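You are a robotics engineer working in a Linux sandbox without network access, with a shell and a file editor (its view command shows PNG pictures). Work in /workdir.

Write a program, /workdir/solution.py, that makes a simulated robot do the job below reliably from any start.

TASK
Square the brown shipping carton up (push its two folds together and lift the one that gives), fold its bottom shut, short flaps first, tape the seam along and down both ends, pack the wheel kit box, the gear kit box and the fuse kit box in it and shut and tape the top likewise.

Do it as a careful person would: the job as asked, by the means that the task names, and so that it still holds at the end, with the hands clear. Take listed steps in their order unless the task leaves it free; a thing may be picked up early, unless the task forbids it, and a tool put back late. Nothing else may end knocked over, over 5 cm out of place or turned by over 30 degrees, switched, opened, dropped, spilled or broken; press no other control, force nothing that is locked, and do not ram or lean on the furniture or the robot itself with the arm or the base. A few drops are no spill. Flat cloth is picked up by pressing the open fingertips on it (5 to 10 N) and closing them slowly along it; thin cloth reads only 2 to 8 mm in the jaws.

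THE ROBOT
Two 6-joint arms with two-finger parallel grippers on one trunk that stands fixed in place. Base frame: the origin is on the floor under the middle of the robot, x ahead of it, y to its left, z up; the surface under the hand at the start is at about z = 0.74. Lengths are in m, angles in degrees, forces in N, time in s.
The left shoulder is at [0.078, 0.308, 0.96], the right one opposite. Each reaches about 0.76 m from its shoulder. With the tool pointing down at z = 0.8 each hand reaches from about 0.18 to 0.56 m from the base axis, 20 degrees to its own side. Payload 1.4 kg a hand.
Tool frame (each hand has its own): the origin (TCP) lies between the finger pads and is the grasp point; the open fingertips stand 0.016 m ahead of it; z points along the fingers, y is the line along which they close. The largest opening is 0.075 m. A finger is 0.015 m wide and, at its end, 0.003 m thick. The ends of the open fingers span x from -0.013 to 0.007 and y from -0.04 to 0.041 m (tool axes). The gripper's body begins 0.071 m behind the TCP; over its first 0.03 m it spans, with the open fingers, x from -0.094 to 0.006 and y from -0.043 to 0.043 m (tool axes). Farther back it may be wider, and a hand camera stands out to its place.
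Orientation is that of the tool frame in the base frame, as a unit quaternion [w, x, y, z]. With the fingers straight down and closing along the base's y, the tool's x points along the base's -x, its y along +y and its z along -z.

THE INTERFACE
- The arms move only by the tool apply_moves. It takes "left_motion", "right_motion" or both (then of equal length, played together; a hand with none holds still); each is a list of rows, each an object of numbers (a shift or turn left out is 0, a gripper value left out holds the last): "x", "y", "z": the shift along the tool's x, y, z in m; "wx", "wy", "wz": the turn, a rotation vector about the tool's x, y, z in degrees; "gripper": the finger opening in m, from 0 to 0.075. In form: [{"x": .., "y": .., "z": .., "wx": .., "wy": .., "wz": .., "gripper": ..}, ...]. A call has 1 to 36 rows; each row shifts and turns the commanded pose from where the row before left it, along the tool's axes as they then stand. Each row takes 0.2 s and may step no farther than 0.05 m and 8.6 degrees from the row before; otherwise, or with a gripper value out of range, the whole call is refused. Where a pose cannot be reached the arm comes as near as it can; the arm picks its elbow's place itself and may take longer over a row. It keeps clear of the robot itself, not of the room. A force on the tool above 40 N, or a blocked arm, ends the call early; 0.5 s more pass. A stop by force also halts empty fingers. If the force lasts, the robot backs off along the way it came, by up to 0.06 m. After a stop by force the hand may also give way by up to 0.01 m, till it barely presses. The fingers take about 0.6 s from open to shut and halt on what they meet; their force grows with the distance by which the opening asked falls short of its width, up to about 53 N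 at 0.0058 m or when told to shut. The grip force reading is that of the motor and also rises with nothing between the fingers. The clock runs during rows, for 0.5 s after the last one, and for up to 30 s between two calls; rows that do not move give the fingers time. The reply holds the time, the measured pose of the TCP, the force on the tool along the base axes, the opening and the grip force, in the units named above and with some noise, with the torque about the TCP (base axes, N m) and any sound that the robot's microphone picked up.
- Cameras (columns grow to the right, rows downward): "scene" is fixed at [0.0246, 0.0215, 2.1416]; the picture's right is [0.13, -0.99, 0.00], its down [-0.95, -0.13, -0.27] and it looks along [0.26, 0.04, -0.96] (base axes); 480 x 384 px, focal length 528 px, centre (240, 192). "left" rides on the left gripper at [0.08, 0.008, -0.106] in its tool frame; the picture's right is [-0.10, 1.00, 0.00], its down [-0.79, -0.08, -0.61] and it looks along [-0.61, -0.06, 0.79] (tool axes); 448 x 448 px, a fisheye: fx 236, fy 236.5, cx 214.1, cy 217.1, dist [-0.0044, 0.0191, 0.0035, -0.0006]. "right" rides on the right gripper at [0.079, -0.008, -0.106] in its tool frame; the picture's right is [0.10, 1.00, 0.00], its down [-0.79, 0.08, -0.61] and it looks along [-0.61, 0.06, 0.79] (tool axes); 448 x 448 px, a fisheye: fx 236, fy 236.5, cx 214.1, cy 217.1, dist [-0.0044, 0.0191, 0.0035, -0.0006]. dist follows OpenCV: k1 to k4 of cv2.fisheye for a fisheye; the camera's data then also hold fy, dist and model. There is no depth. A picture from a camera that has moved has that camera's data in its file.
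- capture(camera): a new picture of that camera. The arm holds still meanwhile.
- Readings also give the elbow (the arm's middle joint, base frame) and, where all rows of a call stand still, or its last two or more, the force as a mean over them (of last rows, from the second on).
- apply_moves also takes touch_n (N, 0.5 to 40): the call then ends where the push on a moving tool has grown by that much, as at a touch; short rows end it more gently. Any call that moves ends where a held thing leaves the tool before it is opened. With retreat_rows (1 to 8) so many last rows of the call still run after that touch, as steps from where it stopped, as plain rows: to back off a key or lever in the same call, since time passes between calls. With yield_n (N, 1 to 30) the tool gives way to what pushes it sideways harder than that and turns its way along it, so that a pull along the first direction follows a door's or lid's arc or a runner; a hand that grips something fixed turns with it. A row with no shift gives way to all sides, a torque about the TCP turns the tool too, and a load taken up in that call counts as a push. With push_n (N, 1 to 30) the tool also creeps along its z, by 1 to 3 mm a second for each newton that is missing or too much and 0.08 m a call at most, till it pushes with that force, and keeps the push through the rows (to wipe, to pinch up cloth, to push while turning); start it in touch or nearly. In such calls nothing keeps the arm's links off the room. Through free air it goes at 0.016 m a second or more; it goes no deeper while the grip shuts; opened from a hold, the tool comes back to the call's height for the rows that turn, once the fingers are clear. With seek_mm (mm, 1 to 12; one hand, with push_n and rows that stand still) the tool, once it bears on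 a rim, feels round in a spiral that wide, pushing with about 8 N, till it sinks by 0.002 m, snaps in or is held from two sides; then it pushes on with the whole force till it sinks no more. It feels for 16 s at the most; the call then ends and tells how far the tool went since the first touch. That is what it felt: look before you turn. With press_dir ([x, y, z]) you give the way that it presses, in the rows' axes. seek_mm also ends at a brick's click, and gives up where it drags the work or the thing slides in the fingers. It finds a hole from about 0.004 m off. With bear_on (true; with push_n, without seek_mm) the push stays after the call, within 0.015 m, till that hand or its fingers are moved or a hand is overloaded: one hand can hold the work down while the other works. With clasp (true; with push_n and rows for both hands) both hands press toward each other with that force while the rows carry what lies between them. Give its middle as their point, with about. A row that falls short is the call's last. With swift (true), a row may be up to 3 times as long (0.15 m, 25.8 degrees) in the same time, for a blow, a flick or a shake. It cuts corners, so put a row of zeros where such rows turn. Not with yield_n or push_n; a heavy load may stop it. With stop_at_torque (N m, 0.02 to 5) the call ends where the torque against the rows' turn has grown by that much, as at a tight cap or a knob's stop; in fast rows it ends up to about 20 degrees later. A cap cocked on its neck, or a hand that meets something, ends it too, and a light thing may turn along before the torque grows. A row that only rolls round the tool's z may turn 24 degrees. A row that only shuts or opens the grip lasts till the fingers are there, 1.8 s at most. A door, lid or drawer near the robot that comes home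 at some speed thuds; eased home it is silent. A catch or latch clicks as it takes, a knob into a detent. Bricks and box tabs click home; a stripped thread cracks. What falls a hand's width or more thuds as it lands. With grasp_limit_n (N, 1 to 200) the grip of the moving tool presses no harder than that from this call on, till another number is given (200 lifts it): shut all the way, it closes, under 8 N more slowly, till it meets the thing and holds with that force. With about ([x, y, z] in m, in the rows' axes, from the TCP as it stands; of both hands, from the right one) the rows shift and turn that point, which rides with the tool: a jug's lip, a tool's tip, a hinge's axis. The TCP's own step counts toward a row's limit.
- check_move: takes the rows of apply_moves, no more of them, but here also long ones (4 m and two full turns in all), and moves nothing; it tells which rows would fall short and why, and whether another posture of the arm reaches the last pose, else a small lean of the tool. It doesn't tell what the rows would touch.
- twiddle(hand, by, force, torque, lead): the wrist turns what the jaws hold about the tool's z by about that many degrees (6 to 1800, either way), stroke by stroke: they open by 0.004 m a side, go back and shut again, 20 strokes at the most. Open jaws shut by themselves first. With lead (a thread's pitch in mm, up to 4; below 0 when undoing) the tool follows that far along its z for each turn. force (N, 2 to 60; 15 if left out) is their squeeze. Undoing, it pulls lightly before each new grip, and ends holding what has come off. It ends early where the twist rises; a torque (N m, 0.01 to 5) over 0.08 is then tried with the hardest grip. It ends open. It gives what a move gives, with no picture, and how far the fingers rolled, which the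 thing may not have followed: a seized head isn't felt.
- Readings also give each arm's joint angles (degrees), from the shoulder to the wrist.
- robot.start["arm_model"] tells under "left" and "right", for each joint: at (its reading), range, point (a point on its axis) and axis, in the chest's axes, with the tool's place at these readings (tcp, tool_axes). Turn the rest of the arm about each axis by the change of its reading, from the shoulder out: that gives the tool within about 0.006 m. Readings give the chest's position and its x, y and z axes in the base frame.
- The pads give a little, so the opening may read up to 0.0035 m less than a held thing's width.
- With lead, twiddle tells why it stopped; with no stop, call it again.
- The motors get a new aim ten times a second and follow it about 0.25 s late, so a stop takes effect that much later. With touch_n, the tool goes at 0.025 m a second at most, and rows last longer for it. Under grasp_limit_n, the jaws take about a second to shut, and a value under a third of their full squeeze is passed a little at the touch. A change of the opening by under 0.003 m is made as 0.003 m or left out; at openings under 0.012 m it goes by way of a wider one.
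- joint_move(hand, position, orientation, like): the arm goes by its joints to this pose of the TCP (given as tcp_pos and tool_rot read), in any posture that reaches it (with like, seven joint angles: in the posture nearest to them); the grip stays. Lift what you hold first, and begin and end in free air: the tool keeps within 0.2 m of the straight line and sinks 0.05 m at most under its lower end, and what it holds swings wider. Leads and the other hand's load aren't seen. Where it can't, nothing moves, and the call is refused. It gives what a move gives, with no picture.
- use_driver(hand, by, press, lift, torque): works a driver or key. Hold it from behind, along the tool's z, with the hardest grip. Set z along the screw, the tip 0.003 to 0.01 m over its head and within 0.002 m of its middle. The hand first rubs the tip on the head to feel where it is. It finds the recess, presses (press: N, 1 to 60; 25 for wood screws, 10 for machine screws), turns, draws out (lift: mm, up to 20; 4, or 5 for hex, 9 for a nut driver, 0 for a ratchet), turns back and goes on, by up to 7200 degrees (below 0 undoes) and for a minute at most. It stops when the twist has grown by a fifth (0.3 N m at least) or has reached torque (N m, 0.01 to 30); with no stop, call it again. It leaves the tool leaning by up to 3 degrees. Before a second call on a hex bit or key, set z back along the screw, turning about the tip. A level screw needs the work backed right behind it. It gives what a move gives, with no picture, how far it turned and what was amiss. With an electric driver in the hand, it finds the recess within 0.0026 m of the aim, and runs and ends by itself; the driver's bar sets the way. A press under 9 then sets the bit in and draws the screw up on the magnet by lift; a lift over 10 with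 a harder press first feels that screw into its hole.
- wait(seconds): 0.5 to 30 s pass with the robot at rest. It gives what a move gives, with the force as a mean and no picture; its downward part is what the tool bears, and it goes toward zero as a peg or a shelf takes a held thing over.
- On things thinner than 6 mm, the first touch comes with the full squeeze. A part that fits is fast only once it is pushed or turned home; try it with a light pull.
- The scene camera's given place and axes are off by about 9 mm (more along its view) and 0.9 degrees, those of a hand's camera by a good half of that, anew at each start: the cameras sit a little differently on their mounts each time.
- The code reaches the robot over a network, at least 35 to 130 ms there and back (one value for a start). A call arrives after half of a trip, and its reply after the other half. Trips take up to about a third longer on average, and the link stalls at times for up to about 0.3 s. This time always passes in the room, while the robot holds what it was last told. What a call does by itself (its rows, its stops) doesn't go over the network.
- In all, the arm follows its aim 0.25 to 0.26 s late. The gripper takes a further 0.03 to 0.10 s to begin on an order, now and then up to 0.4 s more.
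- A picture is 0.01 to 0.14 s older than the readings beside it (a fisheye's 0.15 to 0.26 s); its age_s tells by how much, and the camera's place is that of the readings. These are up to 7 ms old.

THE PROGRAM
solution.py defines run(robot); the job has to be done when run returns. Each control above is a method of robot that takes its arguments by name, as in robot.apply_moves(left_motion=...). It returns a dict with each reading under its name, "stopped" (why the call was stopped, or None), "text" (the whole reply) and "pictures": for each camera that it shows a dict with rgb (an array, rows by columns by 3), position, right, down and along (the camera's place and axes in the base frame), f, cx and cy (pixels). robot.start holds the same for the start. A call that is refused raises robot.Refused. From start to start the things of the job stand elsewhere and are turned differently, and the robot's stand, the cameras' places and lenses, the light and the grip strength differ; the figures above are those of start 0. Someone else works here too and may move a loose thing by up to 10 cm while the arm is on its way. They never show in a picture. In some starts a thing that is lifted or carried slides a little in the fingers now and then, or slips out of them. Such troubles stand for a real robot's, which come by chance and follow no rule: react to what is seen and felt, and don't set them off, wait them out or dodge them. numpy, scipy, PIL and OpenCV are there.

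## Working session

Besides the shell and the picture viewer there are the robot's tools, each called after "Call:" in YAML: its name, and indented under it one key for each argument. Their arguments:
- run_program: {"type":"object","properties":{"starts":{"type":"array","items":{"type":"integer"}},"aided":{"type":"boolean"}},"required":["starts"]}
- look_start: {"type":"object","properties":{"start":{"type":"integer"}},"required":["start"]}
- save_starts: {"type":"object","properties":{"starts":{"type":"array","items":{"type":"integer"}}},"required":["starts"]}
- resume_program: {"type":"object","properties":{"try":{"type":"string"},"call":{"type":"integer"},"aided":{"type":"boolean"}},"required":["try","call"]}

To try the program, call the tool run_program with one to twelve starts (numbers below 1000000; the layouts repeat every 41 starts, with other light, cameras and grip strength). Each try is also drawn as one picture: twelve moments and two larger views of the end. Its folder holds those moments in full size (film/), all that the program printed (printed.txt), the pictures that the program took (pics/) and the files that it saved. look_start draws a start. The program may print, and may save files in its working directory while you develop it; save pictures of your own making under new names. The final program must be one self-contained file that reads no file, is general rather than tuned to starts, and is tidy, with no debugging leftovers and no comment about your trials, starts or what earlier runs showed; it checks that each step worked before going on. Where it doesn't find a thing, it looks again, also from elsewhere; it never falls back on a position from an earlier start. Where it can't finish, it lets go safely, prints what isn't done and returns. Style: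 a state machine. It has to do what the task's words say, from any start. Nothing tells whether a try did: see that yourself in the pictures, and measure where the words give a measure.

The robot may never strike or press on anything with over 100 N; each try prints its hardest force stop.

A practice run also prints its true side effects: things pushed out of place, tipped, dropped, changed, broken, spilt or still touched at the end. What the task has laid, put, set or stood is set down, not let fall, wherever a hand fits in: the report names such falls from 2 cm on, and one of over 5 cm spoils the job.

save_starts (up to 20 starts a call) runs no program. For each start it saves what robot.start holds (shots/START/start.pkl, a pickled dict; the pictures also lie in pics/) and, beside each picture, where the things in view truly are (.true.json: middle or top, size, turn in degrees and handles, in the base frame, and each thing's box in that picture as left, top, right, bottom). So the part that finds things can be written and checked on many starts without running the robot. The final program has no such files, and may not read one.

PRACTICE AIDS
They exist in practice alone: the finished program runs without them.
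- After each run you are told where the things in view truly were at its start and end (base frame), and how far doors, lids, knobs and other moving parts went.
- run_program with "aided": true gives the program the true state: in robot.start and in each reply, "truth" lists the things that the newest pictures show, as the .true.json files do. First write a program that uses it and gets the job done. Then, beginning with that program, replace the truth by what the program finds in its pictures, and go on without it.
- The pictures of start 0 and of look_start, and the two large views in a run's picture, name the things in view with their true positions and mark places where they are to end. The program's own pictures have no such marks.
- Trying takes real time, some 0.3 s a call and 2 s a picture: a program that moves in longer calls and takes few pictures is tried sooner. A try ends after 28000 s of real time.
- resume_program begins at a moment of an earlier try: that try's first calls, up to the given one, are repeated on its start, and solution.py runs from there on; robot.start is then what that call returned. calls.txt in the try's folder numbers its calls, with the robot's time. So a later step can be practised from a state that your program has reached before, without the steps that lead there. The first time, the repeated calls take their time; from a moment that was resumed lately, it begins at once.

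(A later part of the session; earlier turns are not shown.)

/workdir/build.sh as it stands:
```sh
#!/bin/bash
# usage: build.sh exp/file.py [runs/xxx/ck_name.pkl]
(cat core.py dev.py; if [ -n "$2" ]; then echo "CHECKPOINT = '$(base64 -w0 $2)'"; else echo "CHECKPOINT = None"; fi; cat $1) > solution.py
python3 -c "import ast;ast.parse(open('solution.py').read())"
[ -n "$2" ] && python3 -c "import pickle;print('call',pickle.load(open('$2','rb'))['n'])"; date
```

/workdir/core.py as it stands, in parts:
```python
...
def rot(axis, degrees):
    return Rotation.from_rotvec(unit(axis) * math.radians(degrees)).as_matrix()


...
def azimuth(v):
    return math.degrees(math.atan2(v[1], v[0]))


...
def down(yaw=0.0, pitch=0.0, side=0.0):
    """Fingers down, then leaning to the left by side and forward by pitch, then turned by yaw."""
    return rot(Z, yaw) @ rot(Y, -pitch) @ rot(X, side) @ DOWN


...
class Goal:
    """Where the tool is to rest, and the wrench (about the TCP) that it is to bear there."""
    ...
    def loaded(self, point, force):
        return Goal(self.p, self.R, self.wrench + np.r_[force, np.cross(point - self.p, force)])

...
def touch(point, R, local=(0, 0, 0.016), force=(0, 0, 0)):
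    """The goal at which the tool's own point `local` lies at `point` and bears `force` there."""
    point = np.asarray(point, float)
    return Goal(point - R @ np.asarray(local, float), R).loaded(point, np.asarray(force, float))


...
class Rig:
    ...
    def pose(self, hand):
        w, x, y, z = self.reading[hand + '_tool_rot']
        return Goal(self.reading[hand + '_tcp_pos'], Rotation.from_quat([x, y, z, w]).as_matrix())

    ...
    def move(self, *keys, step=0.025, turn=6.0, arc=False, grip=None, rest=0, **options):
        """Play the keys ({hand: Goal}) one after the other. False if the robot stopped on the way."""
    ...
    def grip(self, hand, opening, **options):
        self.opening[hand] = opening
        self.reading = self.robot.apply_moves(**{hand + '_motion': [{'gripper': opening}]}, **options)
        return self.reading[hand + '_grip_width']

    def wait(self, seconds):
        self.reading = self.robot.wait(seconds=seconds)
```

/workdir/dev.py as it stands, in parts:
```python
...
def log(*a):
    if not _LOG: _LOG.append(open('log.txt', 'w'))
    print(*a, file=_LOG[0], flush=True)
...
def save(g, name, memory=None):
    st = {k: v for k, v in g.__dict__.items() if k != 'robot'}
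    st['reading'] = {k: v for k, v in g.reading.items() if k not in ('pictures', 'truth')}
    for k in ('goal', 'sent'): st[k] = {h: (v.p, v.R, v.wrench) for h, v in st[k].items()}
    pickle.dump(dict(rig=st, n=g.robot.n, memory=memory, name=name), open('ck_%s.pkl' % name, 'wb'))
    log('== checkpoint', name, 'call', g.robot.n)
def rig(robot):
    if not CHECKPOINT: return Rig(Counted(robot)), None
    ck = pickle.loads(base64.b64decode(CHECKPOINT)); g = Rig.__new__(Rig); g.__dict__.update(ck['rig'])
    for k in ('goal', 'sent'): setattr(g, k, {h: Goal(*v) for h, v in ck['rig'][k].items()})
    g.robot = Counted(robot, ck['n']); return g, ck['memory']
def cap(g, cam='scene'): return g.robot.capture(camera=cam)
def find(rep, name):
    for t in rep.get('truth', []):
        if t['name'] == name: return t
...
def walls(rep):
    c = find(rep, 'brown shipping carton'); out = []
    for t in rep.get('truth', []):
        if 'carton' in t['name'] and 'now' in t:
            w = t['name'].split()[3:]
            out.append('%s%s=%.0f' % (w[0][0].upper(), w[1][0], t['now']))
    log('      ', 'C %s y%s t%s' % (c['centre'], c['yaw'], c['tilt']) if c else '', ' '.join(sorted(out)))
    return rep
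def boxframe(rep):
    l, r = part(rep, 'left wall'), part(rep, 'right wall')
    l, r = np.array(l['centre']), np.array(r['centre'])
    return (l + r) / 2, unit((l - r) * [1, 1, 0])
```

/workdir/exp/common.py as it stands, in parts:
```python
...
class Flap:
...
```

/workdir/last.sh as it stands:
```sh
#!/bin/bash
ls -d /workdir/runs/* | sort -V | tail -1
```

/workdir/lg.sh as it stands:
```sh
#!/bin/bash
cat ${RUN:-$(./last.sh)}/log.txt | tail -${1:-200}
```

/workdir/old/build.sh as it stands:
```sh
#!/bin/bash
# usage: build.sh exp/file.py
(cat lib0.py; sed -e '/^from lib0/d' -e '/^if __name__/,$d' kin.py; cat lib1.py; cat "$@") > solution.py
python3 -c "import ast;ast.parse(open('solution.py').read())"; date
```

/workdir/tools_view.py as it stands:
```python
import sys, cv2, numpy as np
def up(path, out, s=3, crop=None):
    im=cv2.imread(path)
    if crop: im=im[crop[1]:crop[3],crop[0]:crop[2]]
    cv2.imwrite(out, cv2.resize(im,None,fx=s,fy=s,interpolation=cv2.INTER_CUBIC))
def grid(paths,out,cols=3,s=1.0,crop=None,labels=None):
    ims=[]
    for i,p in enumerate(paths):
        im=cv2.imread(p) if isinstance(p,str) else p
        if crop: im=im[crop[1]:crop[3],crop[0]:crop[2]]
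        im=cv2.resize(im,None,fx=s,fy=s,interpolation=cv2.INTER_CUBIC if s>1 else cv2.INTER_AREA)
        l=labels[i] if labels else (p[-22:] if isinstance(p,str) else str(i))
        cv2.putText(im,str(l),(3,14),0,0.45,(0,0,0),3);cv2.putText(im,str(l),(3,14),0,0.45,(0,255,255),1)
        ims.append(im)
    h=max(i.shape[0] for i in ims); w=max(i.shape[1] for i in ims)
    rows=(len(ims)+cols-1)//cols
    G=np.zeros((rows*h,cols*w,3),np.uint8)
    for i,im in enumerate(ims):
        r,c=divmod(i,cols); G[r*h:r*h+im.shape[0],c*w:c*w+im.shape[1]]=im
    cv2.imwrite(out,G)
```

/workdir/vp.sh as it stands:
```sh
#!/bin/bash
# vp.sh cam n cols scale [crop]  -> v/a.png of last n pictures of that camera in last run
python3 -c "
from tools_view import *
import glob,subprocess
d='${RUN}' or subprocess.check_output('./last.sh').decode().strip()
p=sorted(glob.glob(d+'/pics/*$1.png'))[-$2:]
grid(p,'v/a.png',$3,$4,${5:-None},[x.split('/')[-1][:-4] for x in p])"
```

Call:
resume_program:
  try: "031_start32"
  call: 110
  aided: true

```text
start 32: the program ran to its end; ended at 236 s after 20 calls; force stops 0; side effects: none; picture: runs/033_start32/film.png
truly, at the start (base frame, m): brown shipping carton middle [0.425, -0.16, 0.742], turned -90.0 degrees; wheel kit box middle [0.425, 0.185, 0.765], turned -90.0 degrees; brown shipping carton inside top [0.38, -0.16, 0.818], turned -90.0 degrees; gear kit box middle [0.517, 0.185, 0.768], turned -90.0 degrees; fuse kit box middle [0.337, 0.185, 0.762], turned -90.0 degrees; oak board middle [0.35, 0.44, 0.865], turned -90.0 degrees; battery lead middle [0.444, 0.623, 0.854], turned -90.0 degrees; brown shipping carton back wall middle [0.425, -0.31, 0.751], turned to 178.0 degrees (shut 90.0, open 0.0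); battery lead middle [0.48, 0.623, 0.854], turned -90.0 degrees; brown shipping carton back bottom flap middle [0.336, -0.31, 0.751], turned to 0.0 degrees (shut 90.0, open 0.0); sanding block middle [0.51, 0.4, 0.865], turned -90.0 degrees; brown shipping carton back top flap middle [0.514, -0.31, 0.751], turned to 0.0 degrees (shut 90.0, open 0.0); brown shipping carton front bottom flap middle [0.336, -0.16, 0.742], turned to 0.0 degrees (shut 90.0, open 0.0); brown shipping carton left wall middle [0.425, -0.125, 0.748], turned to 2.0 degrees (shut 90.0, open 0.0); brown shipping carton left bottom flap middle [0.34, -0.125, 0.748], turned to 0.0 degrees (shut 90.0, open 0.0); brown shipping carton front top flap middle [0.514, -0.16, 0.742], turned to 0.0 degrees (shut 90.0, open 0.0)
truly, at the end (base frame, m): brown shipping carton middle [0.402, -0.137, 0.866], turned -40.0 degrees; wheel kit box middle [0.425, 0.185, 0.765], turned -90.0 degrees; brown shipping carton inside top [0.451, -0.078, 0.911], turned -40.0 degrees; fuse kit box middle [0.337, 0.185, 0.762], turned -90.0 degrees; brown shipping carton back bottom flap middle [0.5, -0.03, 0.954], turned to 12.3 degrees (shut 90.0, open 0.0); brown shipping carton front bottom flap middle [0.421, -0.114, 0.94], turned to 53.1 degrees (shut 90.0, open 0.0); brown shipping carton left bottom flap middle [0.395, -0.034, 0.909], turned to 96.4 degrees (shut 90.0, open 0.0); brown shipping carton right bottom flap middle [0.511, -0.126, 0.91], turned to 94.7 degrees (shut 90.0, open 0.0); brown shipping carton back wall middle [0.505, -0.023, 0.866], turned to 92.6 degrees (shut 90.0, open 0.0); brown shipping carton left wall middle [0.367, -0.009, 0.866], turned to 87.4 degrees (shut 90.0, open 0.0);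 brown shipping carton right wall middle [0.539, -0.152, 0.866], turned to 87.4 degrees (shut 90.0, open 0.0); brown shipping carton front top flap middle [0.402, -0.137, 0.778], turned to -0.2 degrees (shut 90.0, open 0.0); brown shipping carton back top flap middle [0.504, -0.024, 0.778], turned to 2.1 degrees (shut 90.0, open 0.0); brown shipping carton right top flap middle [0.539, -0.152, 0.782], turned to -0.0 degrees (shut 90.0, open 0.0); brown shipping carton left top flap middle [0.368, -0.009, 0.782], turned to 1.0 degrees (shut 90.0, open 0.0); carton leaflet middle [0.71, 0.03, 0.873], turned -90.0 degrees
truly, parts that move: brown shipping carton back wall turns from 90 (shut) to 0 (open) degrees: 178 at the start, 90.6 to 178 on the way, 92.6 at the end; brown shipping carton back bottom flap turns from 90 (shut) to 0 (open) degrees: 0 at the start, -0.5 to 12.3 on the way, 12.3 at the end; brown shipping carton back top flap turns from 90 (shut) to 0 (open) degrees: 0 at the start, -0.1 to 2.1 on the way, 2.1 at the end; brown shipping carton front bottom flap turns from 90 (shut) to 0 (open) degrees: 0 at the start, -1.4 to 90.6 on the way, 53.1 at the end; brown shipping carton left wall turns from 90 (shut) to 0 (open) degrees: 2 at the start, 2 to 89.4 on the way, 87.4 at the end; brown shipping carton left bottom flap turns from 90 (shut) to 0 (open) degrees: 0 at the start, 0 to 105.4 on the way, 96.4 at the end; brown shipping carton front top flap turns from 90 (shut) to 0 (open) degrees: 0 at the start, -0.2 to 0.9 on the way, -0.2 at the end; brown shipping carton right bottom flap turns from 90 (shut) to 0 (open) degrees: 105.4 at the start, 94.7 to 105.4 on the way, 94.7 at the end
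```

```bash
cd /workdir && ./lg.sh; ./vp.sh scene 4 4 1.3 "(160,100,420,330)"
```

```text
       C [0.366, -0.145, 0.866] y-46.0 t90 Bb=-0 Bt=1 Bw=93 Fb=1 Ft=0 Lb=97 Lt=1 Lw=87 Rb=95 Rw=87
#112 t203 l p[0.3316 -0.1040 1.0600] e[-1 2 -3] er[0.3 0.1 0.1] F[-3 6 -4] g39.9 q[57 20 71 46 96 7] 
#113 t204 r p[0.3654 -0.3793 1.0318] e[0 0 -2] er[-0.2 -0.4 0.0] F[-4 3 -4] g55.1 q[-20 7 85 81 65 -70] 
#114 t206 l p[0.5028 0.0089 1.0491] e[3 2 1] er[0.2 -0.6 0.4] F[-10 4 -6] g0.0 q[28 31 58 48 72 -8] 
#115 t209 r p[0.3123 -0.1971 1.0228] e[-4 -1 2] er[-0.3 0.5 1.5] F[3 0 3] g55.1 q[15 -29 124 43 72 -25] 
== checkpoint yawed call 115
#116 t211 r p[0.3296 -0.1832 0.9775] e[-1 -1 -2] er[-0.3 0.4 -0.6] F[0 -2 3] g55.1 q[18 -25 133 29 76 -21] 
#116 t211 l p[0.4894 0.0025 0.9278] e[-3 2 -0] er[0.4 0.8 0.3] F[1 -0 3] g0.0 q[30 30 88 21 73 -6] 
#117 t214 r p[0.4062 -0.1118 0.9380] e[10 8 11] er[2.8 -2.8 -0.4] F[-1 -1 9] g55.1 q[26 -2 128 6 80 -14] 
#117 t214 l p[0.4666 -0.0202 0.9214] e[-4 0 -7] er[0.6 1.0 -1.1] F[-0 0 -3] g0.0 q[34 29 90 19 75 -4] 
       C [0.384, -0.17, 0.866] y-31.0 t90 Bb=2 Bt=-0 Bw=92 Fb=91 Ft=1 Lb=97 Lt=1 Lw=88 Rb=95 Rt=-0 Rw=88
#120 t221 r p[0.3484 -0.1674 0.9953] e[3 1 4] er[0.3 -1.0 -0.1] F[3 3 3] g55.1 q[20 -21 127 29 77 -20] 
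#120 t221 l p[0.4845 -0.0067 0.9309] e[-1 -0 3] er[0.1 -0.5 -0.1] F[-8 2 -2] g0.0 q[31 29 89 19 74 -6] 
       C [0.383, -0.171, 0.866] y-31.0 t90 Bb=2 Bt=-0 Bw=92 Fb=52 Ft=1 Lb=97 Lt=1 Lw=88 Rb=95 Rt=-0 Rw=88
== checkpoint front call 121
#122 t223 l p[0.4667 0.0028 0.9822] e[1 -0 -4] er[0.1 0.4 -0.1] F[0 1 -3] g0.0 q[34 21 89 25 86 8] 
#122 t223 r p[0.3570 -0.2154 0.9179] e[-1 0 -3] er[-0.0 0.7 -0.8] F[-1 2 3] g55.1 q[6 -14 139 20 60 -46] 
#123 t227 l p[0.4098 -0.0875 0.9338] e[-10 -14 -0] er[-2.2 0.9 -2.4] F[-1 -1 8] g0.0 q[47 26 94 15 93 17] 
#123 t227 r p[0.3780 -0.1866 0.9248] e[4 3 4] er[0.8 -0.6 0.4] F[1 1 2] g55.1 q[11 -10 135 16 62 -42] 
       C [0.401, -0.141, 0.866] y-39.0 t90 Bb=12 Bt=2 Bw=93 Fb=90 Ft=-0 Lb=96 Lt=1 Lw=87 Rb=95 Rt=-0 Rw=87
#126 t234 l p[0.4565 -0.0136 0.9953] e[1 0 -3] er[0.0 0.2 0.6] F[0 1 -5] g0.0 q[37 21 86 28 89 10] 
#126 t234 r p[0.3649 -0.2068 0.9223] e[2 0 1] er[-0.1 -0.4 0.0] F[4 2 1] g55.1 q[7 -13 137 19 61 -45] 
       C [0.402, -0.137, 0.866] y-40.0 t90 Bb=12 Bt=2 Bw=93 Fb=53 Ft=-0 Lb=96 Lt=1 Lw=87 Rb=95 Rt=-0 Rw=87
#128 t236 l p[0.5045 0.0135 1.0526] e[1 -0 4] er[-0.4 -1.0 0.3] F[-9 3 -5] g0.0 q[29 28 62 45 77 -2] 
#128 t236 r p[0.3720 -0.1791 1.0224] e[1 -0 1] er[0.1 -0.7 -0.0] F[-2 -2 -3] g55.1 q[15 -15 117 36 69 -30] 
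== checkpoint back call 128
```

View /workdir/v/a.png

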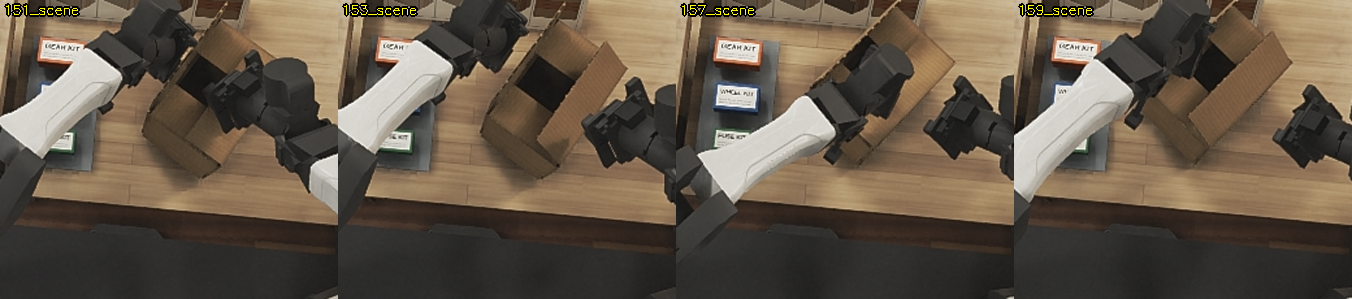

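```bash
cd /workdir && cat >> exp/common.py <<'E'
class Fork:
    def __init__(s, c, u, along, pitch=42, h='left'):
        s.h = h; s.u = u; s.v = np.cross(u, Z); s.H = c + 0.077 * s.v + 0.051 * Z + along * u; s.pitch = pitch
    def __call__(s, d, z, F=0.0, Fz=0.0, roll=0.0, w=0.06, Fn=0.0):
        R = rot(s.u, roll) @ down(azimuth(-s.u), s.pitch)
        G = touch(s.H + z * Z - d * s.v, R, (0, w / 2, 0.014), F * s.v + Fz * Z)
        return G.loaded(G.p + R @ [0, -w / 2, 0.014], Fn * Z)
E
cat > exp/e27.py <<'E'
def run(robot):
    g, _ = rig(robot)
    r = walls(cap(g))
    def sides(r):
        c, u = boxframe(r); v = np.cross(u, Z)
        return Fork(c, u, 0.045), Flap('right', c - 0.077 * v + 0.051 * Z + 0.04 * u, -v, 45)
    L, R = sides(r)
    g.move(dict(left=L(-0.013, 0.11, w=0.03), right=R(-0.03, 0.09)), grip=dict(left=0.03))
    g.move(dict(left=L(-0.013, 0.025, w=0.03), right=R(-0.03, 0.058)), step=0.02)
    z0 = 0.058; k = 1.5
    K = [(0, z0, 1.5, 0), (0.02, z0, 4, 0), (0.04, z0 - 0.003, 6, 0), (0.045, 0.042, 4, 2), (0.05, 0.026, 2.5, 3), (0.05, 0.004, 0, 5)]
    g.move(*[dict(right=R(d, z, k * F, k * Fz), left=L(0, 0.025, k * F, w=0.03, roll=5)) for d, z, F, Fz in K], step=0.01)
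    g.wait(4)
    walls(cap(g))
    g.move(dict(right=R(0.04, 0.04), left=L(-0.005, 0.04, w=0.03)), dict(right=R(-0.02, 0.05), left=L(-0.01, 0.058, w=0.03, roll=15)), step=0.02)
    r = walls(cap(g))
    save(g, 'front')
    L, R = sides(r)
    g.move(dict(left=L(-0.012, z0, roll=15), right=R(-0.015, -0.01)), grip=dict(left=0.06), step=0.02)
    K = [(0, z0, 1.5, 0), (0.02, z0, 4, 0), (0.04, z0 - 0.003, 6, 0), (0.047, 0.042, 4, 2)]
    g.move(*[dict(left=L(d, z, k * F, k * Fz, roll=15), right=R(0, -0.01, k * F)) for d, z, F, Fz in K], step=0.01)
    walls(cap(g))
    g.move(dict(left=L(0.047, 0.026, 3, 5, roll=5, Fn=2), right=R(0, -0.01, 3)), dict(left=L(0.047, 0.004, 0, 8, Fn=8), right=R(-0.005, -0.01)), step=0.01)
    walls(cap(g))
    g.move(dict(right=R(-0.06, 0.05)))
    r = walls(cap(g)); cap(g, 'left'); cap(g, 'right')
    save(g, 'held', boxframe(r))
E
cat exp/common.py exp/e27.py > /tmp/x.py; ./build.sh /tmp/x.py runs/033_start32/ck_yawed.pkl
```

```text
call 115
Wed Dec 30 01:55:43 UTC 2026
```

Call:
resume_program:
  try: "033_start32"
  call: 115
  aided: true

```text
start 32: the program ran to its end; ended at 231 s after 17 calls; force stops 0; side effects: order carton back bottom is still touched; picture: runs/034_start32/film.png
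truly, at the start (base frame, m): brown shipping carton middle [0.425, -0.16, 0.742], turned -90.0 degrees; wheel kit box middle [0.425, 0.185, 0.765], turned -90.0 degrees; brown shipping carton inside top [0.38, -0.16, 0.818], turned -90.0 degrees; gear kit box middle [0.517, 0.185, 0.768], turned -90.0 degrees; fuse kit box middle [0.337, 0.185, 0.762], turned -90.0 degrees; oak board middle [0.35, 0.44, 0.865], turned -90.0 degrees; battery lead middle [0.444, 0.623, 0.854], turned -90.0 degrees; brown shipping carton back wall middle [0.425, -0.31, 0.751], turned to 178.0 degrees (shut 90.0, open 0.0); battery lead middle [0.48, 0.623, 0.854], turned -90.0 degrees; brown shipping carton back bottom flap middle [0.336, -0.31, 0.751], turned to 0.0 degrees (shut 90.0, open 0.0); sanding block middle [0.51, 0.4, 0.865], turned -90.0 degrees; brown shipping carton back top flap middle [0.514, -0.31, 0.751], turned to 0.0 degrees (shut 90.0, open 0.0); brown shipping carton front bottom flap middle [0.336, -0.16, 0.742], turned to 0.0 degrees (shut 90.0, open 0.0); brown shipping carton left wall middle [0.425, -0.125, 0.748], turned to 2.0 degrees (shut 90.0, open 0.0); brown shipping carton left bottom flap middle [0.34, -0.125, 0.748], turned to 0.0 degrees (shut 90.0, open 0.0); brown shipping carton front top flap middle [0.514, -0.16, 0.742], turned to 0.0 degrees (shut 90.0, open 0.0)
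truly, at the end (base frame, m): brown shipping carton middle [0.359, -0.163, 0.866], turned -45.0 degrees; wheel kit box middle [0.425, 0.185, 0.765], turned -90.0 degrees; brown shipping carton inside top [0.413, -0.108, 0.911], turned -45.0 degrees; gear kit box middle [0.52, 0.192, 0.768], turned -91.0 degrees; fuse kit box middle [0.337, 0.185, 0.762], turned -90.0 degrees; brown shipping carton left bottom flap middle [0.361, -0.06, 0.909], turned to 96.8 degrees (shut 90.0, open 0.0); brown shipping carton back bottom flap middle [0.456, -0.074, 0.948], turned to 34.9 degrees (shut 90.0, open 0.0); brown shipping carton left wall middle [0.336, -0.032, 0.866], turned to 87.4 degrees (shut 90.0, open 0.0); brown shipping carton back wall middle [0.471, -0.059, 0.866], turned to 92.6 degrees (shut 90.0, open 0.0); brown shipping carton front bottom flap middle [0.38, -0.142, 0.941], turned to 51.9 degrees (shut 90.0, open 0.0); brown shipping carton right bottom flap middle [0.468, -0.162, 0.91], turned to 95.3 degrees (shut 90.0, open 0.0); brown shipping carton left top flap middle [0.336, -0.032, 0.781], turned to 1.0 degrees (shut 90.0, open 0.0); brown shipping carton back top flap middle [0.473, -0.057, 0.778], turned to -2.4 degrees (shut 90.0, open 0.0); brown shipping carton right wall middle [0.494, -0.19, 0.866], turned to 87.4 degrees (shut 90.0, open 0.0); brown shipping carton front top flap middle [0.36, -0.161, 0.778], turned to 3.2 degrees (shut 90.0, open 0.0); brown shipping carton right top flap middle [0.494, -0.19, 0.782], turned to -0.0 degrees (shut 90.0, open 0.0)
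truly, parts that move: brown shipping carton back wall turns from 90 (shut) to 0 (open) degrees: 178 at the start, 92.5 to 178 on the way, 92.6 at the end; brown shipping carton back bottom flap turns from 90 (shut) to 0 (open) degrees: 0 at the start, -0.5 to 43 on the way, 34.9 at the end; brown shipping carton back top flap turns from 90 (shut) to 0 (open) degrees: 0 at the start, -2.4 to 2.9 on the way, -2.4 at the end; brown shipping carton front bottom flap turns from 90 (shut) to 0 (open) degrees: 0 at the start, 0 to 90.5 on the way, 51.9 at the end; brown shipping carton left wall turns from 90 (shut) to 0 (open) degrees: 2 at the start, 2 to 87.5 on the way, 87.4 at the end; brown shipping carton left bottom flap turns from 90 (shut) to 0 (open) degrees: 0 at the start, 0 to 96.9 on the way, 96.8 at the end; brown shipping carton front top flap turns from 90 (shut) to 0 (open) degrees: 0 at the start, 0 to 5.2 on the way, 3.2 at the end; brown shipping carton right bottom flap turns from 90 (shut) to 0 (open) degrees: 95.3 at the start, 95.3 to 95.3 on the way, 95.3 at the end
```

```bash
cd /workdir && ./lg.sh; ./vp.sh scene 5 5 1.05 "(160,100,420,330)"
```

```text
       C [0.366, -0.145, 0.866] y-46.0 t90 Bb=-0 Bt=1 Bw=93 Fb=1 Ft=0 Lb=97 Lt=1 Lw=87 Rb=95 Rt=-0 Rw=87
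#117 t210 l p[0.4391 -0.0057 1.0361] e[-2 -3 -1] er[-0.3 0.6 -0.8] F[6 -4 4] g30.0 q[37 20 75 44 83 -7] 
#117 t210 r p[0.3030 -0.1529 1.0098] e[-0 0 -1] er[-0.3 0.3 0.6] F[1 -1 3] g55.1 q[28 -28 127 37 80 -14] 
#118 t212 l p[0.4384 -0.0023 0.9520] e[-2 1 -0] er[0.6 0.5 0.1] F[0 -0 3] g30.0 q[37 20 94 25 84 -7] 
#118 t212 r p[0.3034 -0.1538 0.9772] e[0 -0 -2] er[-0.4 0.4 -0.6] F[2 0 3] g55.1 q[28 -28 135 30 81 -13] 
#119 t215 r p[0.3736 -0.0861 0.9369] e[12 12 12] er[3.8 -2.8 -0.4] F[0 -1 12] g55.1 q[32 -6 132 4 83 -8] 
#119 t215 l p[0.4339 -0.0097 0.9532] e[2 2 -0] er[0.4 -0.5 -0.1] F[-5 2 -0] g30.0 q[37 20 94 24 80 -4] 
       C [0.364, -0.147, 0.866] y-46.0 t90 Bb=1 Bt=3 Bw=92 Fb=90 Ft=0 Lb=97 Lt=1 Lw=88 Rb=95 Rt=-0 Rw=88
#122 t222 r p[0.3124 -0.1448 0.9743] e[2 2 3] er[0.5 -1.0 0.2] F[2 4 4] g55.1 q[28 -26 135 25 81 -13] 
#122 t222 l p[0.4430 -0.0000 0.9889] e[2 3 -0] er[0.4 -0.8 0.7] F[-7 5 -4] g30.0 q[31 21 85 33 70 -2] 
       C [0.363, -0.148, 0.866] y-46.0 t90 Bb=1 Bt=2 Bw=92 Fb=52 Ft=1 Lb=97 Lt=1 Lw=88 Rb=95 Rt=-0 Rw=88
== checkpoint front call 123
#124 t224 l p[0.4276 -0.0124 0.9900] e[0 1 -3] er[0.1 0.3 0.1] F[7 -4 2] g60.1 q[34 20 86 33 71 1] 
#124 t224 r p[0.3086 -0.1489 0.9084] e[-3 -2 -3] er[-0.6 1.3 0.3] F[-1 1 4] g55.1 q[28 -21 146 12 80 -14] 
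#125 t227 l p[0.3897 -0.0575 0.9819] e[5 -3 5] er[-1.2 -1.6 0.1] F[6 4 7] g60.4 q[42 18 93 25 77 8] 
#125 t227 r p[0.3191 -0.1365 0.9081] e[-3 -0 -3] er[-0.0 1.0 -0.4] F[-1 -3 -2] g55.1 q[29 -18 145 9 81 -12] 
       C [0.364, -0.158, 0.866] y-45.0 t87 Bb=43 Bw=93 Fb=52 Ft=5 Lb=97 Lt=1 Lw=87 Rb=95 Rt=-0 Rw=87
#127 t229 l p[0.4013 -0.0403 0.9286] e[19 17 -3] er[3.9 -4.5 2.5] F[0 4 21] g60.4 q[48 20 100 17 97 -1] 
#127 t229 r p[0.3157 -0.1430 0.9092] e[-3 -3 -2] er[-0.8 0.9 -0.6] F[3 3 1] g55.1 q[29 -19 145 11 82 -13] 
       C [0.359, -0.163, 0.866] y-45.0 t90 Bb=35 Bw=93 Fb=52 Ft=3 Lb=97 Lt=1 Lw=87 Rb=95 Rt=-0 Rw=87
#129 t231 r p[0.2832 -0.1759 0.9758] e[4 2 5] er[0.7 -1.8 0.3] F[-2 2 -3] g55.1 q[24 -37 140 31 77 -17] 
       C [0.359, -0.163, 0.866] y-45.0 t90 Bb=35 Bw=93 Fb=52 Ft=3 Lb=97 Lt=1 Lw=87 Rb=95 Rt=-0 Rw=87
== checkpoint held call 132
```

View /workdir/v/a.png

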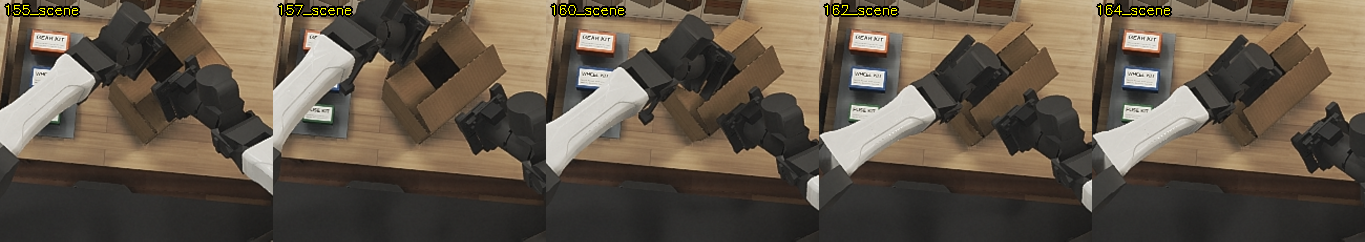

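```bash
cd /workdir && cat > exp/e28.py <<'E'
def run(robot):
    g, _ = rig(robot)
    r = walls(cap(g))
    def sides(r):
        c, u = boxframe(r); v = np.cross(u, Z)
        return Fork(c, u, 0.045), Flap('right', c - 0.077 * v + 0.051 * Z + 0.04 * u, -v, 45)
    L, R = sides(r); z0 = 0.055; k = 1.5
    g.move(dict(left=L(-0.012, 0.1, w=0.03, roll=15)))
    g.move(dict(left=L(-0.03, 0.1, roll=35, w=0), right=R(-0.015, -0.005)), dict(left=L(-0.03, z0, roll=35, w=0), right=R(-0.015, -0.005)), grip=dict(left=0.0), step=0.02)
    K = [(0, z0, 1.5, 0), (0.02, z0, 4, 0.5), (0.045, z0 - 0.003, 6, 1), (0.052, 0.042, 4, 2), (0.055, 0.026, 2.5, 3), (0.055, 0.004, 0, 5)]
    for i in (0, 3):
        g.move(*[dict(left=L(d - 0.006, z, k * F, k * Fz, roll=35, w=0), right=R(0, -0.005, k * F)) for d, z, F, Fz in K[i:i + 3]], step=0.01)
        walls(cap(g))
    g.wait(4)
    g.move(dict(left=L(0.04, 0.05, roll=30, w=0), right=R(-0.02, 0)), dict(left=L(0.04, 0.085, w=0), right=R(-0.06, 0.05)))
    r = walls(cap(g)); L, R = sides(r)
    g.move(dict(left=L(0.042, 0.075, w=0.07)), grip=dict(left=0.07), rest=2)
    cap(g, 'left')
    g.move(dict(left=L(0.042, 0.03, w=0.07)), dict(left=L(0.042, 0.004, 0, 8, w=0.07, Fn=8)), step=0.01)
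    r = walls(cap(g)); cap(g, 'left'); cap(g, 'right')
    g.wait(0.5)
    save(g, 'held', boxframe(r))
E
cat exp/common.py exp/e28.py > /tmp/x.py; ./build.sh /tmp/x.py runs/034_start32/ck_front.pkl
```

```text
call 123
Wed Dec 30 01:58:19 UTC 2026
```

Call:
resume_program:
  try: "034_start32"
  call: 123
  aided: true

```text
start 32: the program ran to its end; ended at 244 s after 17 calls; force stops 0; side effects: order carton back bottom is still touched; order carton front bottom is still touched; picture: runs/035_start32/film.png
truly, at the start (base frame, m): brown shipping carton middle [0.425, -0.16, 0.742], turned -90.0 degrees; wheel kit box middle [0.425, 0.185, 0.765], turned -90.0 degrees; brown shipping carton inside top [0.38, -0.16, 0.818], turned -90.0 degrees; gear kit box middle [0.517, 0.185, 0.768], turned -90.0 degrees; fuse kit box middle [0.337, 0.185, 0.762], turned -90.0 degrees; oak board middle [0.35, 0.44, 0.865], turned -90.0 degrees; battery lead middle [0.444, 0.623, 0.854], turned -90.0 degrees; brown shipping carton back wall middle [0.425, -0.31, 0.751], turned to 178.0 degrees (shut 90.0, open 0.0); battery lead middle [0.48, 0.623, 0.854], turned -90.0 degrees; brown shipping carton back bottom flap middle [0.336, -0.31, 0.751], turned to 0.0 degrees (shut 90.0, open 0.0); sanding block middle [0.51, 0.4, 0.865], turned -90.0 degrees; brown shipping carton back top flap middle [0.514, -0.31, 0.751], turned to 0.0 degrees (shut 90.0, open 0.0); brown shipping carton front bottom flap middle [0.336, -0.16, 0.742], turned to 0.0 degrees (shut 90.0, open 0.0); brown shipping carton left wall middle [0.425, -0.125, 0.748], turned to 2.0 degrees (shut 90.0, open 0.0); brown shipping carton left bottom flap middle [0.34, -0.125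, 0.748], turned to 0.0 degrees (shut 90.0, open 0.0); brown shipping carton front top flap middle [0.514, -0.16, 0.742], turned to 0.0 degrees (shut 90.0, open 0.0)
truly, at the end (base frame, m): brown shipping carton middle [0.365, -0.156, 0.866], turned -44.0 degrees; wheel kit box middle [0.425, 0.185, 0.765], turned -90.0 degrees; brown shipping carton inside top [0.418, -0.1, 0.911], turned -44.0 degrees; gear kit box middle [0.52, 0.192, 0.768], turned -91.0 degrees; fuse kit box middle [0.337, 0.185, 0.762], turned -90.0 degrees; brown shipping carton left bottom flap middle [0.366, -0.052, 0.909], turned to 96.8 degrees (shut 90.0, open 0.0); brown shipping carton front bottom flap middle [0.391, -0.128, 0.919], turned to 87.6 degrees (shut 90.0, open 0.0); brown shipping carton back bottom flap middle [0.45, -0.077, 0.917], turned to 90.5 degrees (shut 90.0, open 0.0); brown shipping carton left wall middle [0.34, -0.025, 0.866], turned to 87.4 degrees (shut 90.0, open 0.0); brown shipping carton back wall middle [0.476, -0.05, 0.866], turned to 92.6 degrees (shut 90.0, open 0.0); brown shipping carton right bottom flap middle [0.475, -0.153, 0.91], turned to 95.3 degrees (shut 90.0, open 0.0); brown shipping carton left top flap middle [0.341, -0.025, 0.782], turned to 1.0 degrees (shut 90.0, open 0.0); brown shipping carton front top flap middle [0.365, -0.155, 0.778], turned to 0.9 degrees (shut 90.0, open 0.0); brown shipping carton right wall middle [0.501, -0.18, 0.866], turned to 87.4 degrees (shut 90.0, open 0.0); brown shipping carton right top flap middle [0.501, -0.18, 0.782], turned to -0.0 degrees (shut 90.0, open 0.0); order board middle [0.425, 0.185, 0.744], turned -90.0 degrees
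truly, parts that move: brown shipping carton back wall turns from 90 (shut) to 0 (open) degrees: 178 at the start, 92.5 to 178 on the way, 92.6 at the end; brown shipping carton back bottom flap turns from 90 (shut) to 0 (open) degrees: 0 at the start, -0.5 to 90.5 on the way, 90.5 at the end; brown shipping carton back top flap turns from 90 (shut) to 0 (open) degrees: 0 at the start, 0 to 2.9 on the way, 1.5 at the end; brown shipping carton front bottom flap turns from 90 (shut) to 0 (open) degrees: 0 at the start, 0 to 90.5 on the way, 87.6 at the end; brown shipping carton left wall turns from 90 (shut) to 0 (open) degrees: 2 at the start, 2 to 87.5 on the way, 87.4 at the end; brown shipping carton left bottom flap turns from 90 (shut) to 0 (open) degrees: 0 at the start, 0 to 96.9 on the way, 96.8 at the end; brown shipping carton front top flap turns from 90 (shut) to 0 (open) degrees: 0 at the start, -1.3 to 1.8 on the way, 0.9 at the end; brown shipping carton right bottom flap turns from 90 (shut) to 0 (open) degrees: 95.3 at the start, 95.3 to 95.3 on the way, 95.3 at the end
```

```bash
cd /workdir && ./lg.sh; python3 -c "
from tools_view import *
import glob,subprocess
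d=subprocess.check_output('./last.sh').decode().strip()
p=sorted(glob.glob(d+'/pics/*.png'))[-4:]
grid(p,'v/a.png',4,0.8)"
```

```text
       C [0.363, -0.148, 0.866] y-46.0 t90 Bb=1 Bt=2 Bw=92 Fb=52 Ft=1 Lb=97 Lt=1 Lw=88 Rb=95 Rt=-0 Rw=88
#125 t224 l p[0.4436 -0.0046 1.0339] e[6 -1 3] er[-0.8 -1.1 0.3] F[1 1 -2] g30.0 q[32 21 76 41 70 -0] 
#126 t226 l p[0.4612 0.0239 0.9813] e[-2 2 1] er[0.4 0.9 0.3] F[-1 -1 2] g0.0 q[21 29 80 36 49 4] 
#126 t226 r p[0.3124 -0.1461 0.9152] e[1 1 -1] er[-0.1 0.1 0.3] F[0 1 3] g55.1 q[28 -22 146 12 80 -14] 
#127 t228 l p[0.4061 -0.0379 0.9850] e[-8 -12 7] er[-2.4 -0.2 -2.5] F[12 3 3] g0.0 q[31 22 92 24 51 12] 
#127 t228 r p[0.3184 -0.1348 0.9141] e[-4 1 -2] er[0.3 1.4 0.0] F[-8 -8 -6] g55.4 q[29 -18 143 11 81 -12] 
       C [0.365, -0.155, 0.866] y-44.0 t82 Bb=43 Bt=1 Bw=92 Fb=52 Ft=-1 Lb=97 Lt=1 Lw=88 Rb=95 Rt=-0 Rw=88
#129 t230 l p[0.4062 -0.0338 0.9288] e[-0 -0 -1] er[-0.6 0.3 -0.5] F[-0 1 12] g0.0 q[31 25 100 13 54 13] 
#129 t230 r p[0.3210 -0.1373 0.9136] e[-1 -1 -3] er[-0.3 0.9 -0.7] F[-2 0 1] g55.1 q[29 -18 144 11 82 -12] 
       C [0.364, -0.156, 0.866] y-44.0 t90 Bb=90 Bt=1 Bw=93 Fb=52 Ft=2 Lb=97 Lt=1 Lw=87 Rb=95 Rt=-0 Rw=87
#132 t237 l p[0.4062 -0.0347 1.0103] e[-3 -3 -2] er[-1.0 1.2 -0.7] F[-1 1 -4] g0.0 q[43 18 84 36 87 -1] 
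#132 t237 r p[0.2824 -0.1761 0.9748] e[3 2 4] er[0.7 -1.3 0.1] F[-1 3 -3] g55.1 q[24 -37 140 32 77 -17] 
       C [0.365, -0.155, 0.866] y-44.0 t90 Bb=52 Bt=2 Bw=93 Fb=52 Ft=1 Lb=97 Lt=1 Lw=87 Rb=95 Rt=-0 Rw=87
#134 t239 l p[0.3817 -0.0655 1.0024] e[0 -1 -0] er[-0.2 -0.2 -0.1] F[0 -0 3] g70.0 q[50 19 85 34 94 4] 
#136 t242 l p[0.3764 -0.0603 0.9245] e[-5 4 -7] er[1.3 1.0 0.4] F[-1 2 23] g69.3 q[50 21 99 20 94 4] 
       C [0.365, -0.156, 0.866] y-44.0 t90 Bb=90 Bw=93 Fb=88 Ft=1 Lb=97 Lt=1 Lw=87 Rb=95 Rt=-0 Rw=87
== checkpoint held call 140
```

View /workdir/v/a.png

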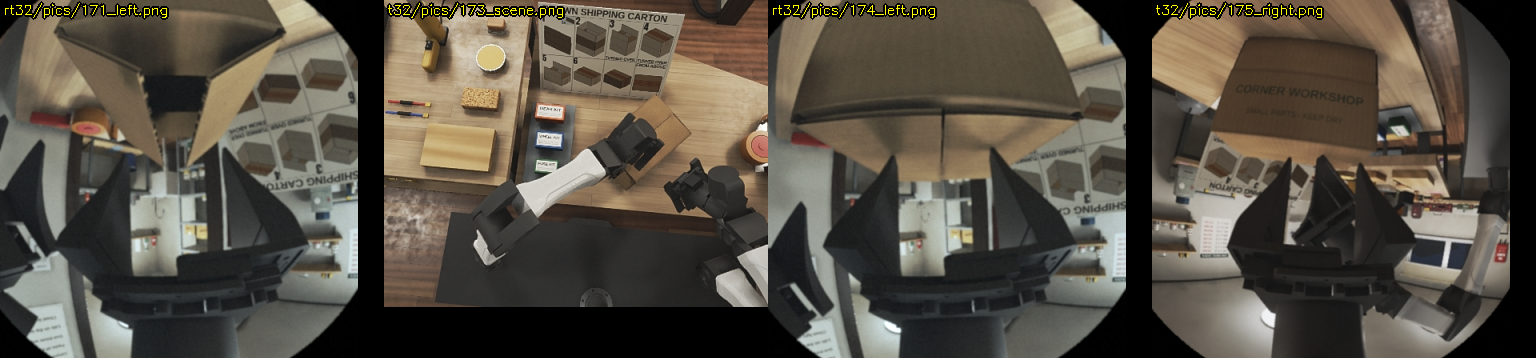

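```bash
cd /workdir && cat >> exp/common.py <<'E'
GRIP_AT = np.array([0.19, -0.0335, 0.0])
def gun(roller, u, elev, force=(0, 0, 0), roll=0.0, weight=4.3):
    e = math.radians(elev)
    xg = -math.cos(e) * u - math.sin(e) * Z; yg = -math.sin(e) * u + math.cos(e) * Z
    G = rot(u, roll) @ np.column_stack([xg, yg, np.cross(xg, yg)])
    roller = np.asarray(roller, float)
    return Goal(roller - G @ GRIP_AT, G @ down(180, -20)).loaded(roller - G @ [0.125, -0.05, 0], -weight * Z).loaded(roller, np.asarray(force, float))
def gun_seen(g):
    P = g.pose('right'); G = P.R @ down(180, -20).T
    return P.p + G @ GRIP_AT, G
def gunlog(g, r, c, u):
    p, G = gun_seen(g); v = np.cross(u, Z); d = p - c
    t = find(r, 'red tape gun')
    log('     roller s%.3f v%.3f z%.3f E%.0f tiltroll%.1f' % (d @ u, d @ v, d[2], math.degrees(math.atan2(-G[2, 0], -G[:, 0] @ u)), math.degrees(math.asin(G[2, 2]))), {k: t[k] for k in t if k not in ('name', 'box', 'size')} if t else '', [x['name'] for x in r.get('truth', []) if 'tape' in x['name'] and 'gun' not in x['name']])
def take_gun(g, c, yaw):
    Rg = rot(Z, yaw); hp = np.array(c) + Rg @ np.array([-0.05, -0.017, 0]); R = Rg @ down(180, -20)
    g.move(dict(right=Goal(hp + 0.12 * Z, R)), arc=True, step=0.04, turn=7, grip=dict(right=0.06))
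    g.move(dict(right=Goal(hp - 0.001 * Z, R)), step=0.02)
    g.grip('right', 0.0)
    g.move(dict(right=Goal(hp + 0.15 * Z, R).loaded(hp + Rg @ [0.065, 0.016, 0], -4.3 * Z)), step=0.02)
E
cat > exp/e29.py <<'E'
def run(robot):
    g, (c, u) = rig(robot)
    g.move(dict(right=Goal([0.33, -0.36, 1.0], down(100, 20))), arc=True)
    take_gun(g, [0.43, -0.52, 0.769], 10)
    def P(s, z): return c + s * u + z * Z
    top = 0.053 + 0.012; end = 0.111 + 0.012
    g.move(dict(right=gun(P(-end - 0.06, 0.06), u, 90)), arc=True)
    def look(): r = walls(cap(g)); gunlog(g, r, c, u)
    g.move(dict(right=gun(P(-end - 0.02, 0.005), u, 100))); look()
    g.wait(0.5); save(g, 'gun', (c, u))
    g.move(dict(right=gun(P(-end, 0.005), u, 100, -5 * u)), step=0.006); look()
    g.move(dict(right=gun(P(-end, 0.053), u, 100, -5 * u)), step=0.006); look()
    g.move(dict(right=gun(P(-end + 0.004, 0.062), u, 90, -3 * u + 3 * Z)), dict(right=gun(P(-0.111, top), u, 80, 6 * Z)), step=0.004, turn=4); look()
    g.move(dict(right=gun(P(-0.07, top), u, 75, 8 * Z)), step=0.006); look()
    g.move(dict(right=gun(P(-0.04, top), u, 75, 8 * Z)), step=0.006); look()
    g.wait(0.5); save(g, 'ontop', (c, u))
E
cat exp/common.py exp/e29.py > /tmp/x.py; ./build.sh /tmp/x.py runs/035_start32/ck_held.pkl
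```

```text
call 140
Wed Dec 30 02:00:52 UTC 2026
```

Call:
resume_program:
  try: "035_start32"
  call: 140
  aided: true

```text
start 32: the program crashed; ended at 248 s after 1 calls; force stops 0; side effects: order carton back bottom is still touched; order carton front bottom is still touched; picture: runs/036_start32/film.png
truly, at the start (base frame, m): brown shipping carton middle [0.425, -0.16, 0.742], turned -90.0 degrees; wheel kit box middle [0.425, 0.185, 0.765], turned -90.0 degrees; brown shipping carton inside top [0.38, -0.16, 0.818], turned -90.0 degrees; gear kit box middle [0.517, 0.185, 0.768], turned -90.0 degrees; fuse kit box middle [0.337, 0.185, 0.762], turned -90.0 degrees; oak board middle [0.35, 0.44, 0.865], turned -90.0 degrees; battery lead middle [0.444, 0.623, 0.854], turned -90.0 degrees; brown shipping carton back wall middle [0.425, -0.31, 0.751], turned to 178.0 degrees (shut 90.0, open 0.0); battery lead middle [0.48, 0.623, 0.854], turned -90.0 degrees; brown shipping carton back bottom flap middle [0.336, -0.31, 0.751], turned to 0.0 degrees (shut 90.0, open 0.0); sanding block middle [0.51, 0.4, 0.865], turned -90.0 degrees; brown shipping carton back top flap middle [0.514, -0.31, 0.751], turned to 0.0 degrees (shut 90.0, open 0.0); brown shipping carton front bottom flap middle [0.336, -0.16, 0.742], turned to 0.0 degrees (shut 90.0, open 0.0); brown shipping carton left wall middle [0.425, -0.125, 0.748], turned to 2.0 degrees (shut 90.0, open 0.0); brown shipping carton left bottom flap middle [0.34, -0.125, 0.748], turned to 0.0 degrees (shut 90.0, open 0.0); brown shipping carton front top flap middle [0.514, -0.16, 0.742], turned to 0.0 degrees (shut 90.0, open 0.0)
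truly, at the end (base frame, m): brown shipping carton middle [0.365, -0.156, 0.866], turned -44.0 degrees; wheel kit box middle [0.425, 0.185, 0.765], turned -90.0 degrees; brown shipping carton inside top [0.418, -0.1, 0.911], turned -44.0 degrees; gear kit box middle [0.52, 0.192, 0.768], turned -91.0 degrees; fuse kit box middle [0.337, 0.185, 0.762], turned -90.0 degrees; brown shipping carton left bottom flap middle [0.366, -0.052, 0.909], turned to 96.8 degrees (shut 90.0, open 0.0); brown shipping carton front bottom flap middle [0.391, -0.128, 0.919], turned to 87.7 degrees (shut 90.0, open 0.0); brown shipping carton back bottom flap middle [0.45, -0.077, 0.917], turned to 90.5 degrees (shut 90.0, open 0.0); brown shipping carton left wall middle [0.34, -0.025, 0.866], turned to 87.4 degrees (shut 90.0, open 0.0); brown shipping carton back wall middle [0.476, -0.05, 0.866], turned to 92.6 degrees (shut 90.0, open 0.0); brown shipping carton right bottom flap middle [0.475, -0.153, 0.91], turned to 95.3 degrees (shut 90.0, open 0.0); brown shipping carton left top flap middle [0.341, -0.025, 0.782], turned to 1.0 degrees (shut 90.0, open 0.0); brown shipping carton front top flap middle [0.365, -0.155, 0.778], turned to 0.9 degrees (shut 90.0, open 0.0); brown shipping carton right wall middle [0.501, -0.18, 0.866], turned to 87.4 degrees (shut 90.0, open 0.0); brown shipping carton back top flap middle [0.476, -0.05, 0.778], turned to 1.4 degrees (shut 90.0, open 0.0); brown shipping carton right top flap middle [0.501, -0.18, 0.782], turned to -0.0 degrees (shut 90.0, open 0.0)
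truly, parts that move: brown shipping carton back wall turns from 90 (shut) to 0 (open) degrees: 178 at the start, 92.5 to 178 on the way, 92.6 at the end; brown shipping carton back bottom flap turns from 90 (shut) to 0 (open) degrees: 0 at the start, 0 to 90.5 on the way, 90.5 at the end; brown shipping carton back top flap turns from 90 (shut) to 0 (open) degrees: 0 at the start, 0 to 1.9 on the way, 1.4 at the end; brown shipping carton front bottom flap turns from 90 (shut) to 0 (open) degrees: 0 at the start, 0 to 87.7 on the way, 87.7 at the end; brown shipping carton left wall turns from 90 (shut) to 0 (open) degrees: 2 at the start, 2 to 87.5 on the way, 87.4 at the end; brown shipping carton left bottom flap turns from 90 (shut) to 0 (open) degrees: 0 at the start, 0 to 96.9 on the way, 96.8 at the end; brown shipping carton front top flap turns from 90 (shut) to 0 (open) degrees: 0 at the start, -1.3 to 1.8 on the way, 0.9 at the end; brown shipping carton right bottom flap turns from 90 (shut) to 0 (open) degrees: 95.3 at the start, 95.3 to 95.3 on the way, 95.3 at the end
Traceback (most recent call last):
  File "solution.py", line 345, in run
    take_gun(g, [0.43, -0.52, 0.769], 10)
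    ~~~~~~~~^^^^^^^^^^^^^^^^^^^^^^^^^^^^^
  File "solution.py", line 338, in take_gun
    g.move(dict(right=Goal(hp + 0.12 * Z, R)), arc=True, step=0.04, turn=7, grip=dict(right=0.06))
    ~~~~~~^^^^^^^^^^^^^^^^^^^^^^^^^^^^^^^^^^^^^^^^^^^^^^^^^^^^^^^^^^^^^^^^^^^^^^^^^^^^^^^^^^^^^^^^
  File "solution.py", line 198, in move
    plans = {hand: self.commands(hand, [row[hand] for row in path]) for hand in path[0]}
                   ~~~~~~~~~~~~~^^^^^^^^^^^^^^^^^^^^^^^^^^^^^^^^^^^
  File "solution.py", line 186, in commands
    raise Trouble('the %s hand cannot reach %s' % (hand, np.round(goal.p, 3)))
<run_path>.Trouble: the right hand cannot reach [ 0.384 -0.545  0.889]
```

```bash
cd /workdir && ./lg.sh; ./vp.sh scene 6 3 2 "(240,80,460,270)"
```

```text
   >> ['right hand out of reach, approached as far as the arm can: row 17 (row 17: joint 4 at its end (1 is at the shoulder); short by 0.008 m and 3.0 degrees)']
#141 t248 r p[0.3296 -0.3522 0.9972] e[-0 8 -3] er[-0.8 -0.8 -2.9] F[-5 3 -3] g55.1 q[-14 3 97 87 72 -112] Traceback (most recent call last):
  File "<string>", line 6, in <module>
    grid(p,'v/a.png',3,2,(240,80,460,270),[x.split('/')[-1][:-4] for x in p])
    ~~~~^^^^^^^^^^^^^^^^^^^^^^^^^^^^^^^^^^^^^^^^^^^^^^^^^^^^^^^^^^^^^^^^^^^^^
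  File "/workdir/tools_view.py", line 15, in grid
    h=max(i.shape[0] for i in ims); w=max(i.shape[1] for i in ims)
ValueError: max() iterable argument is empty
```

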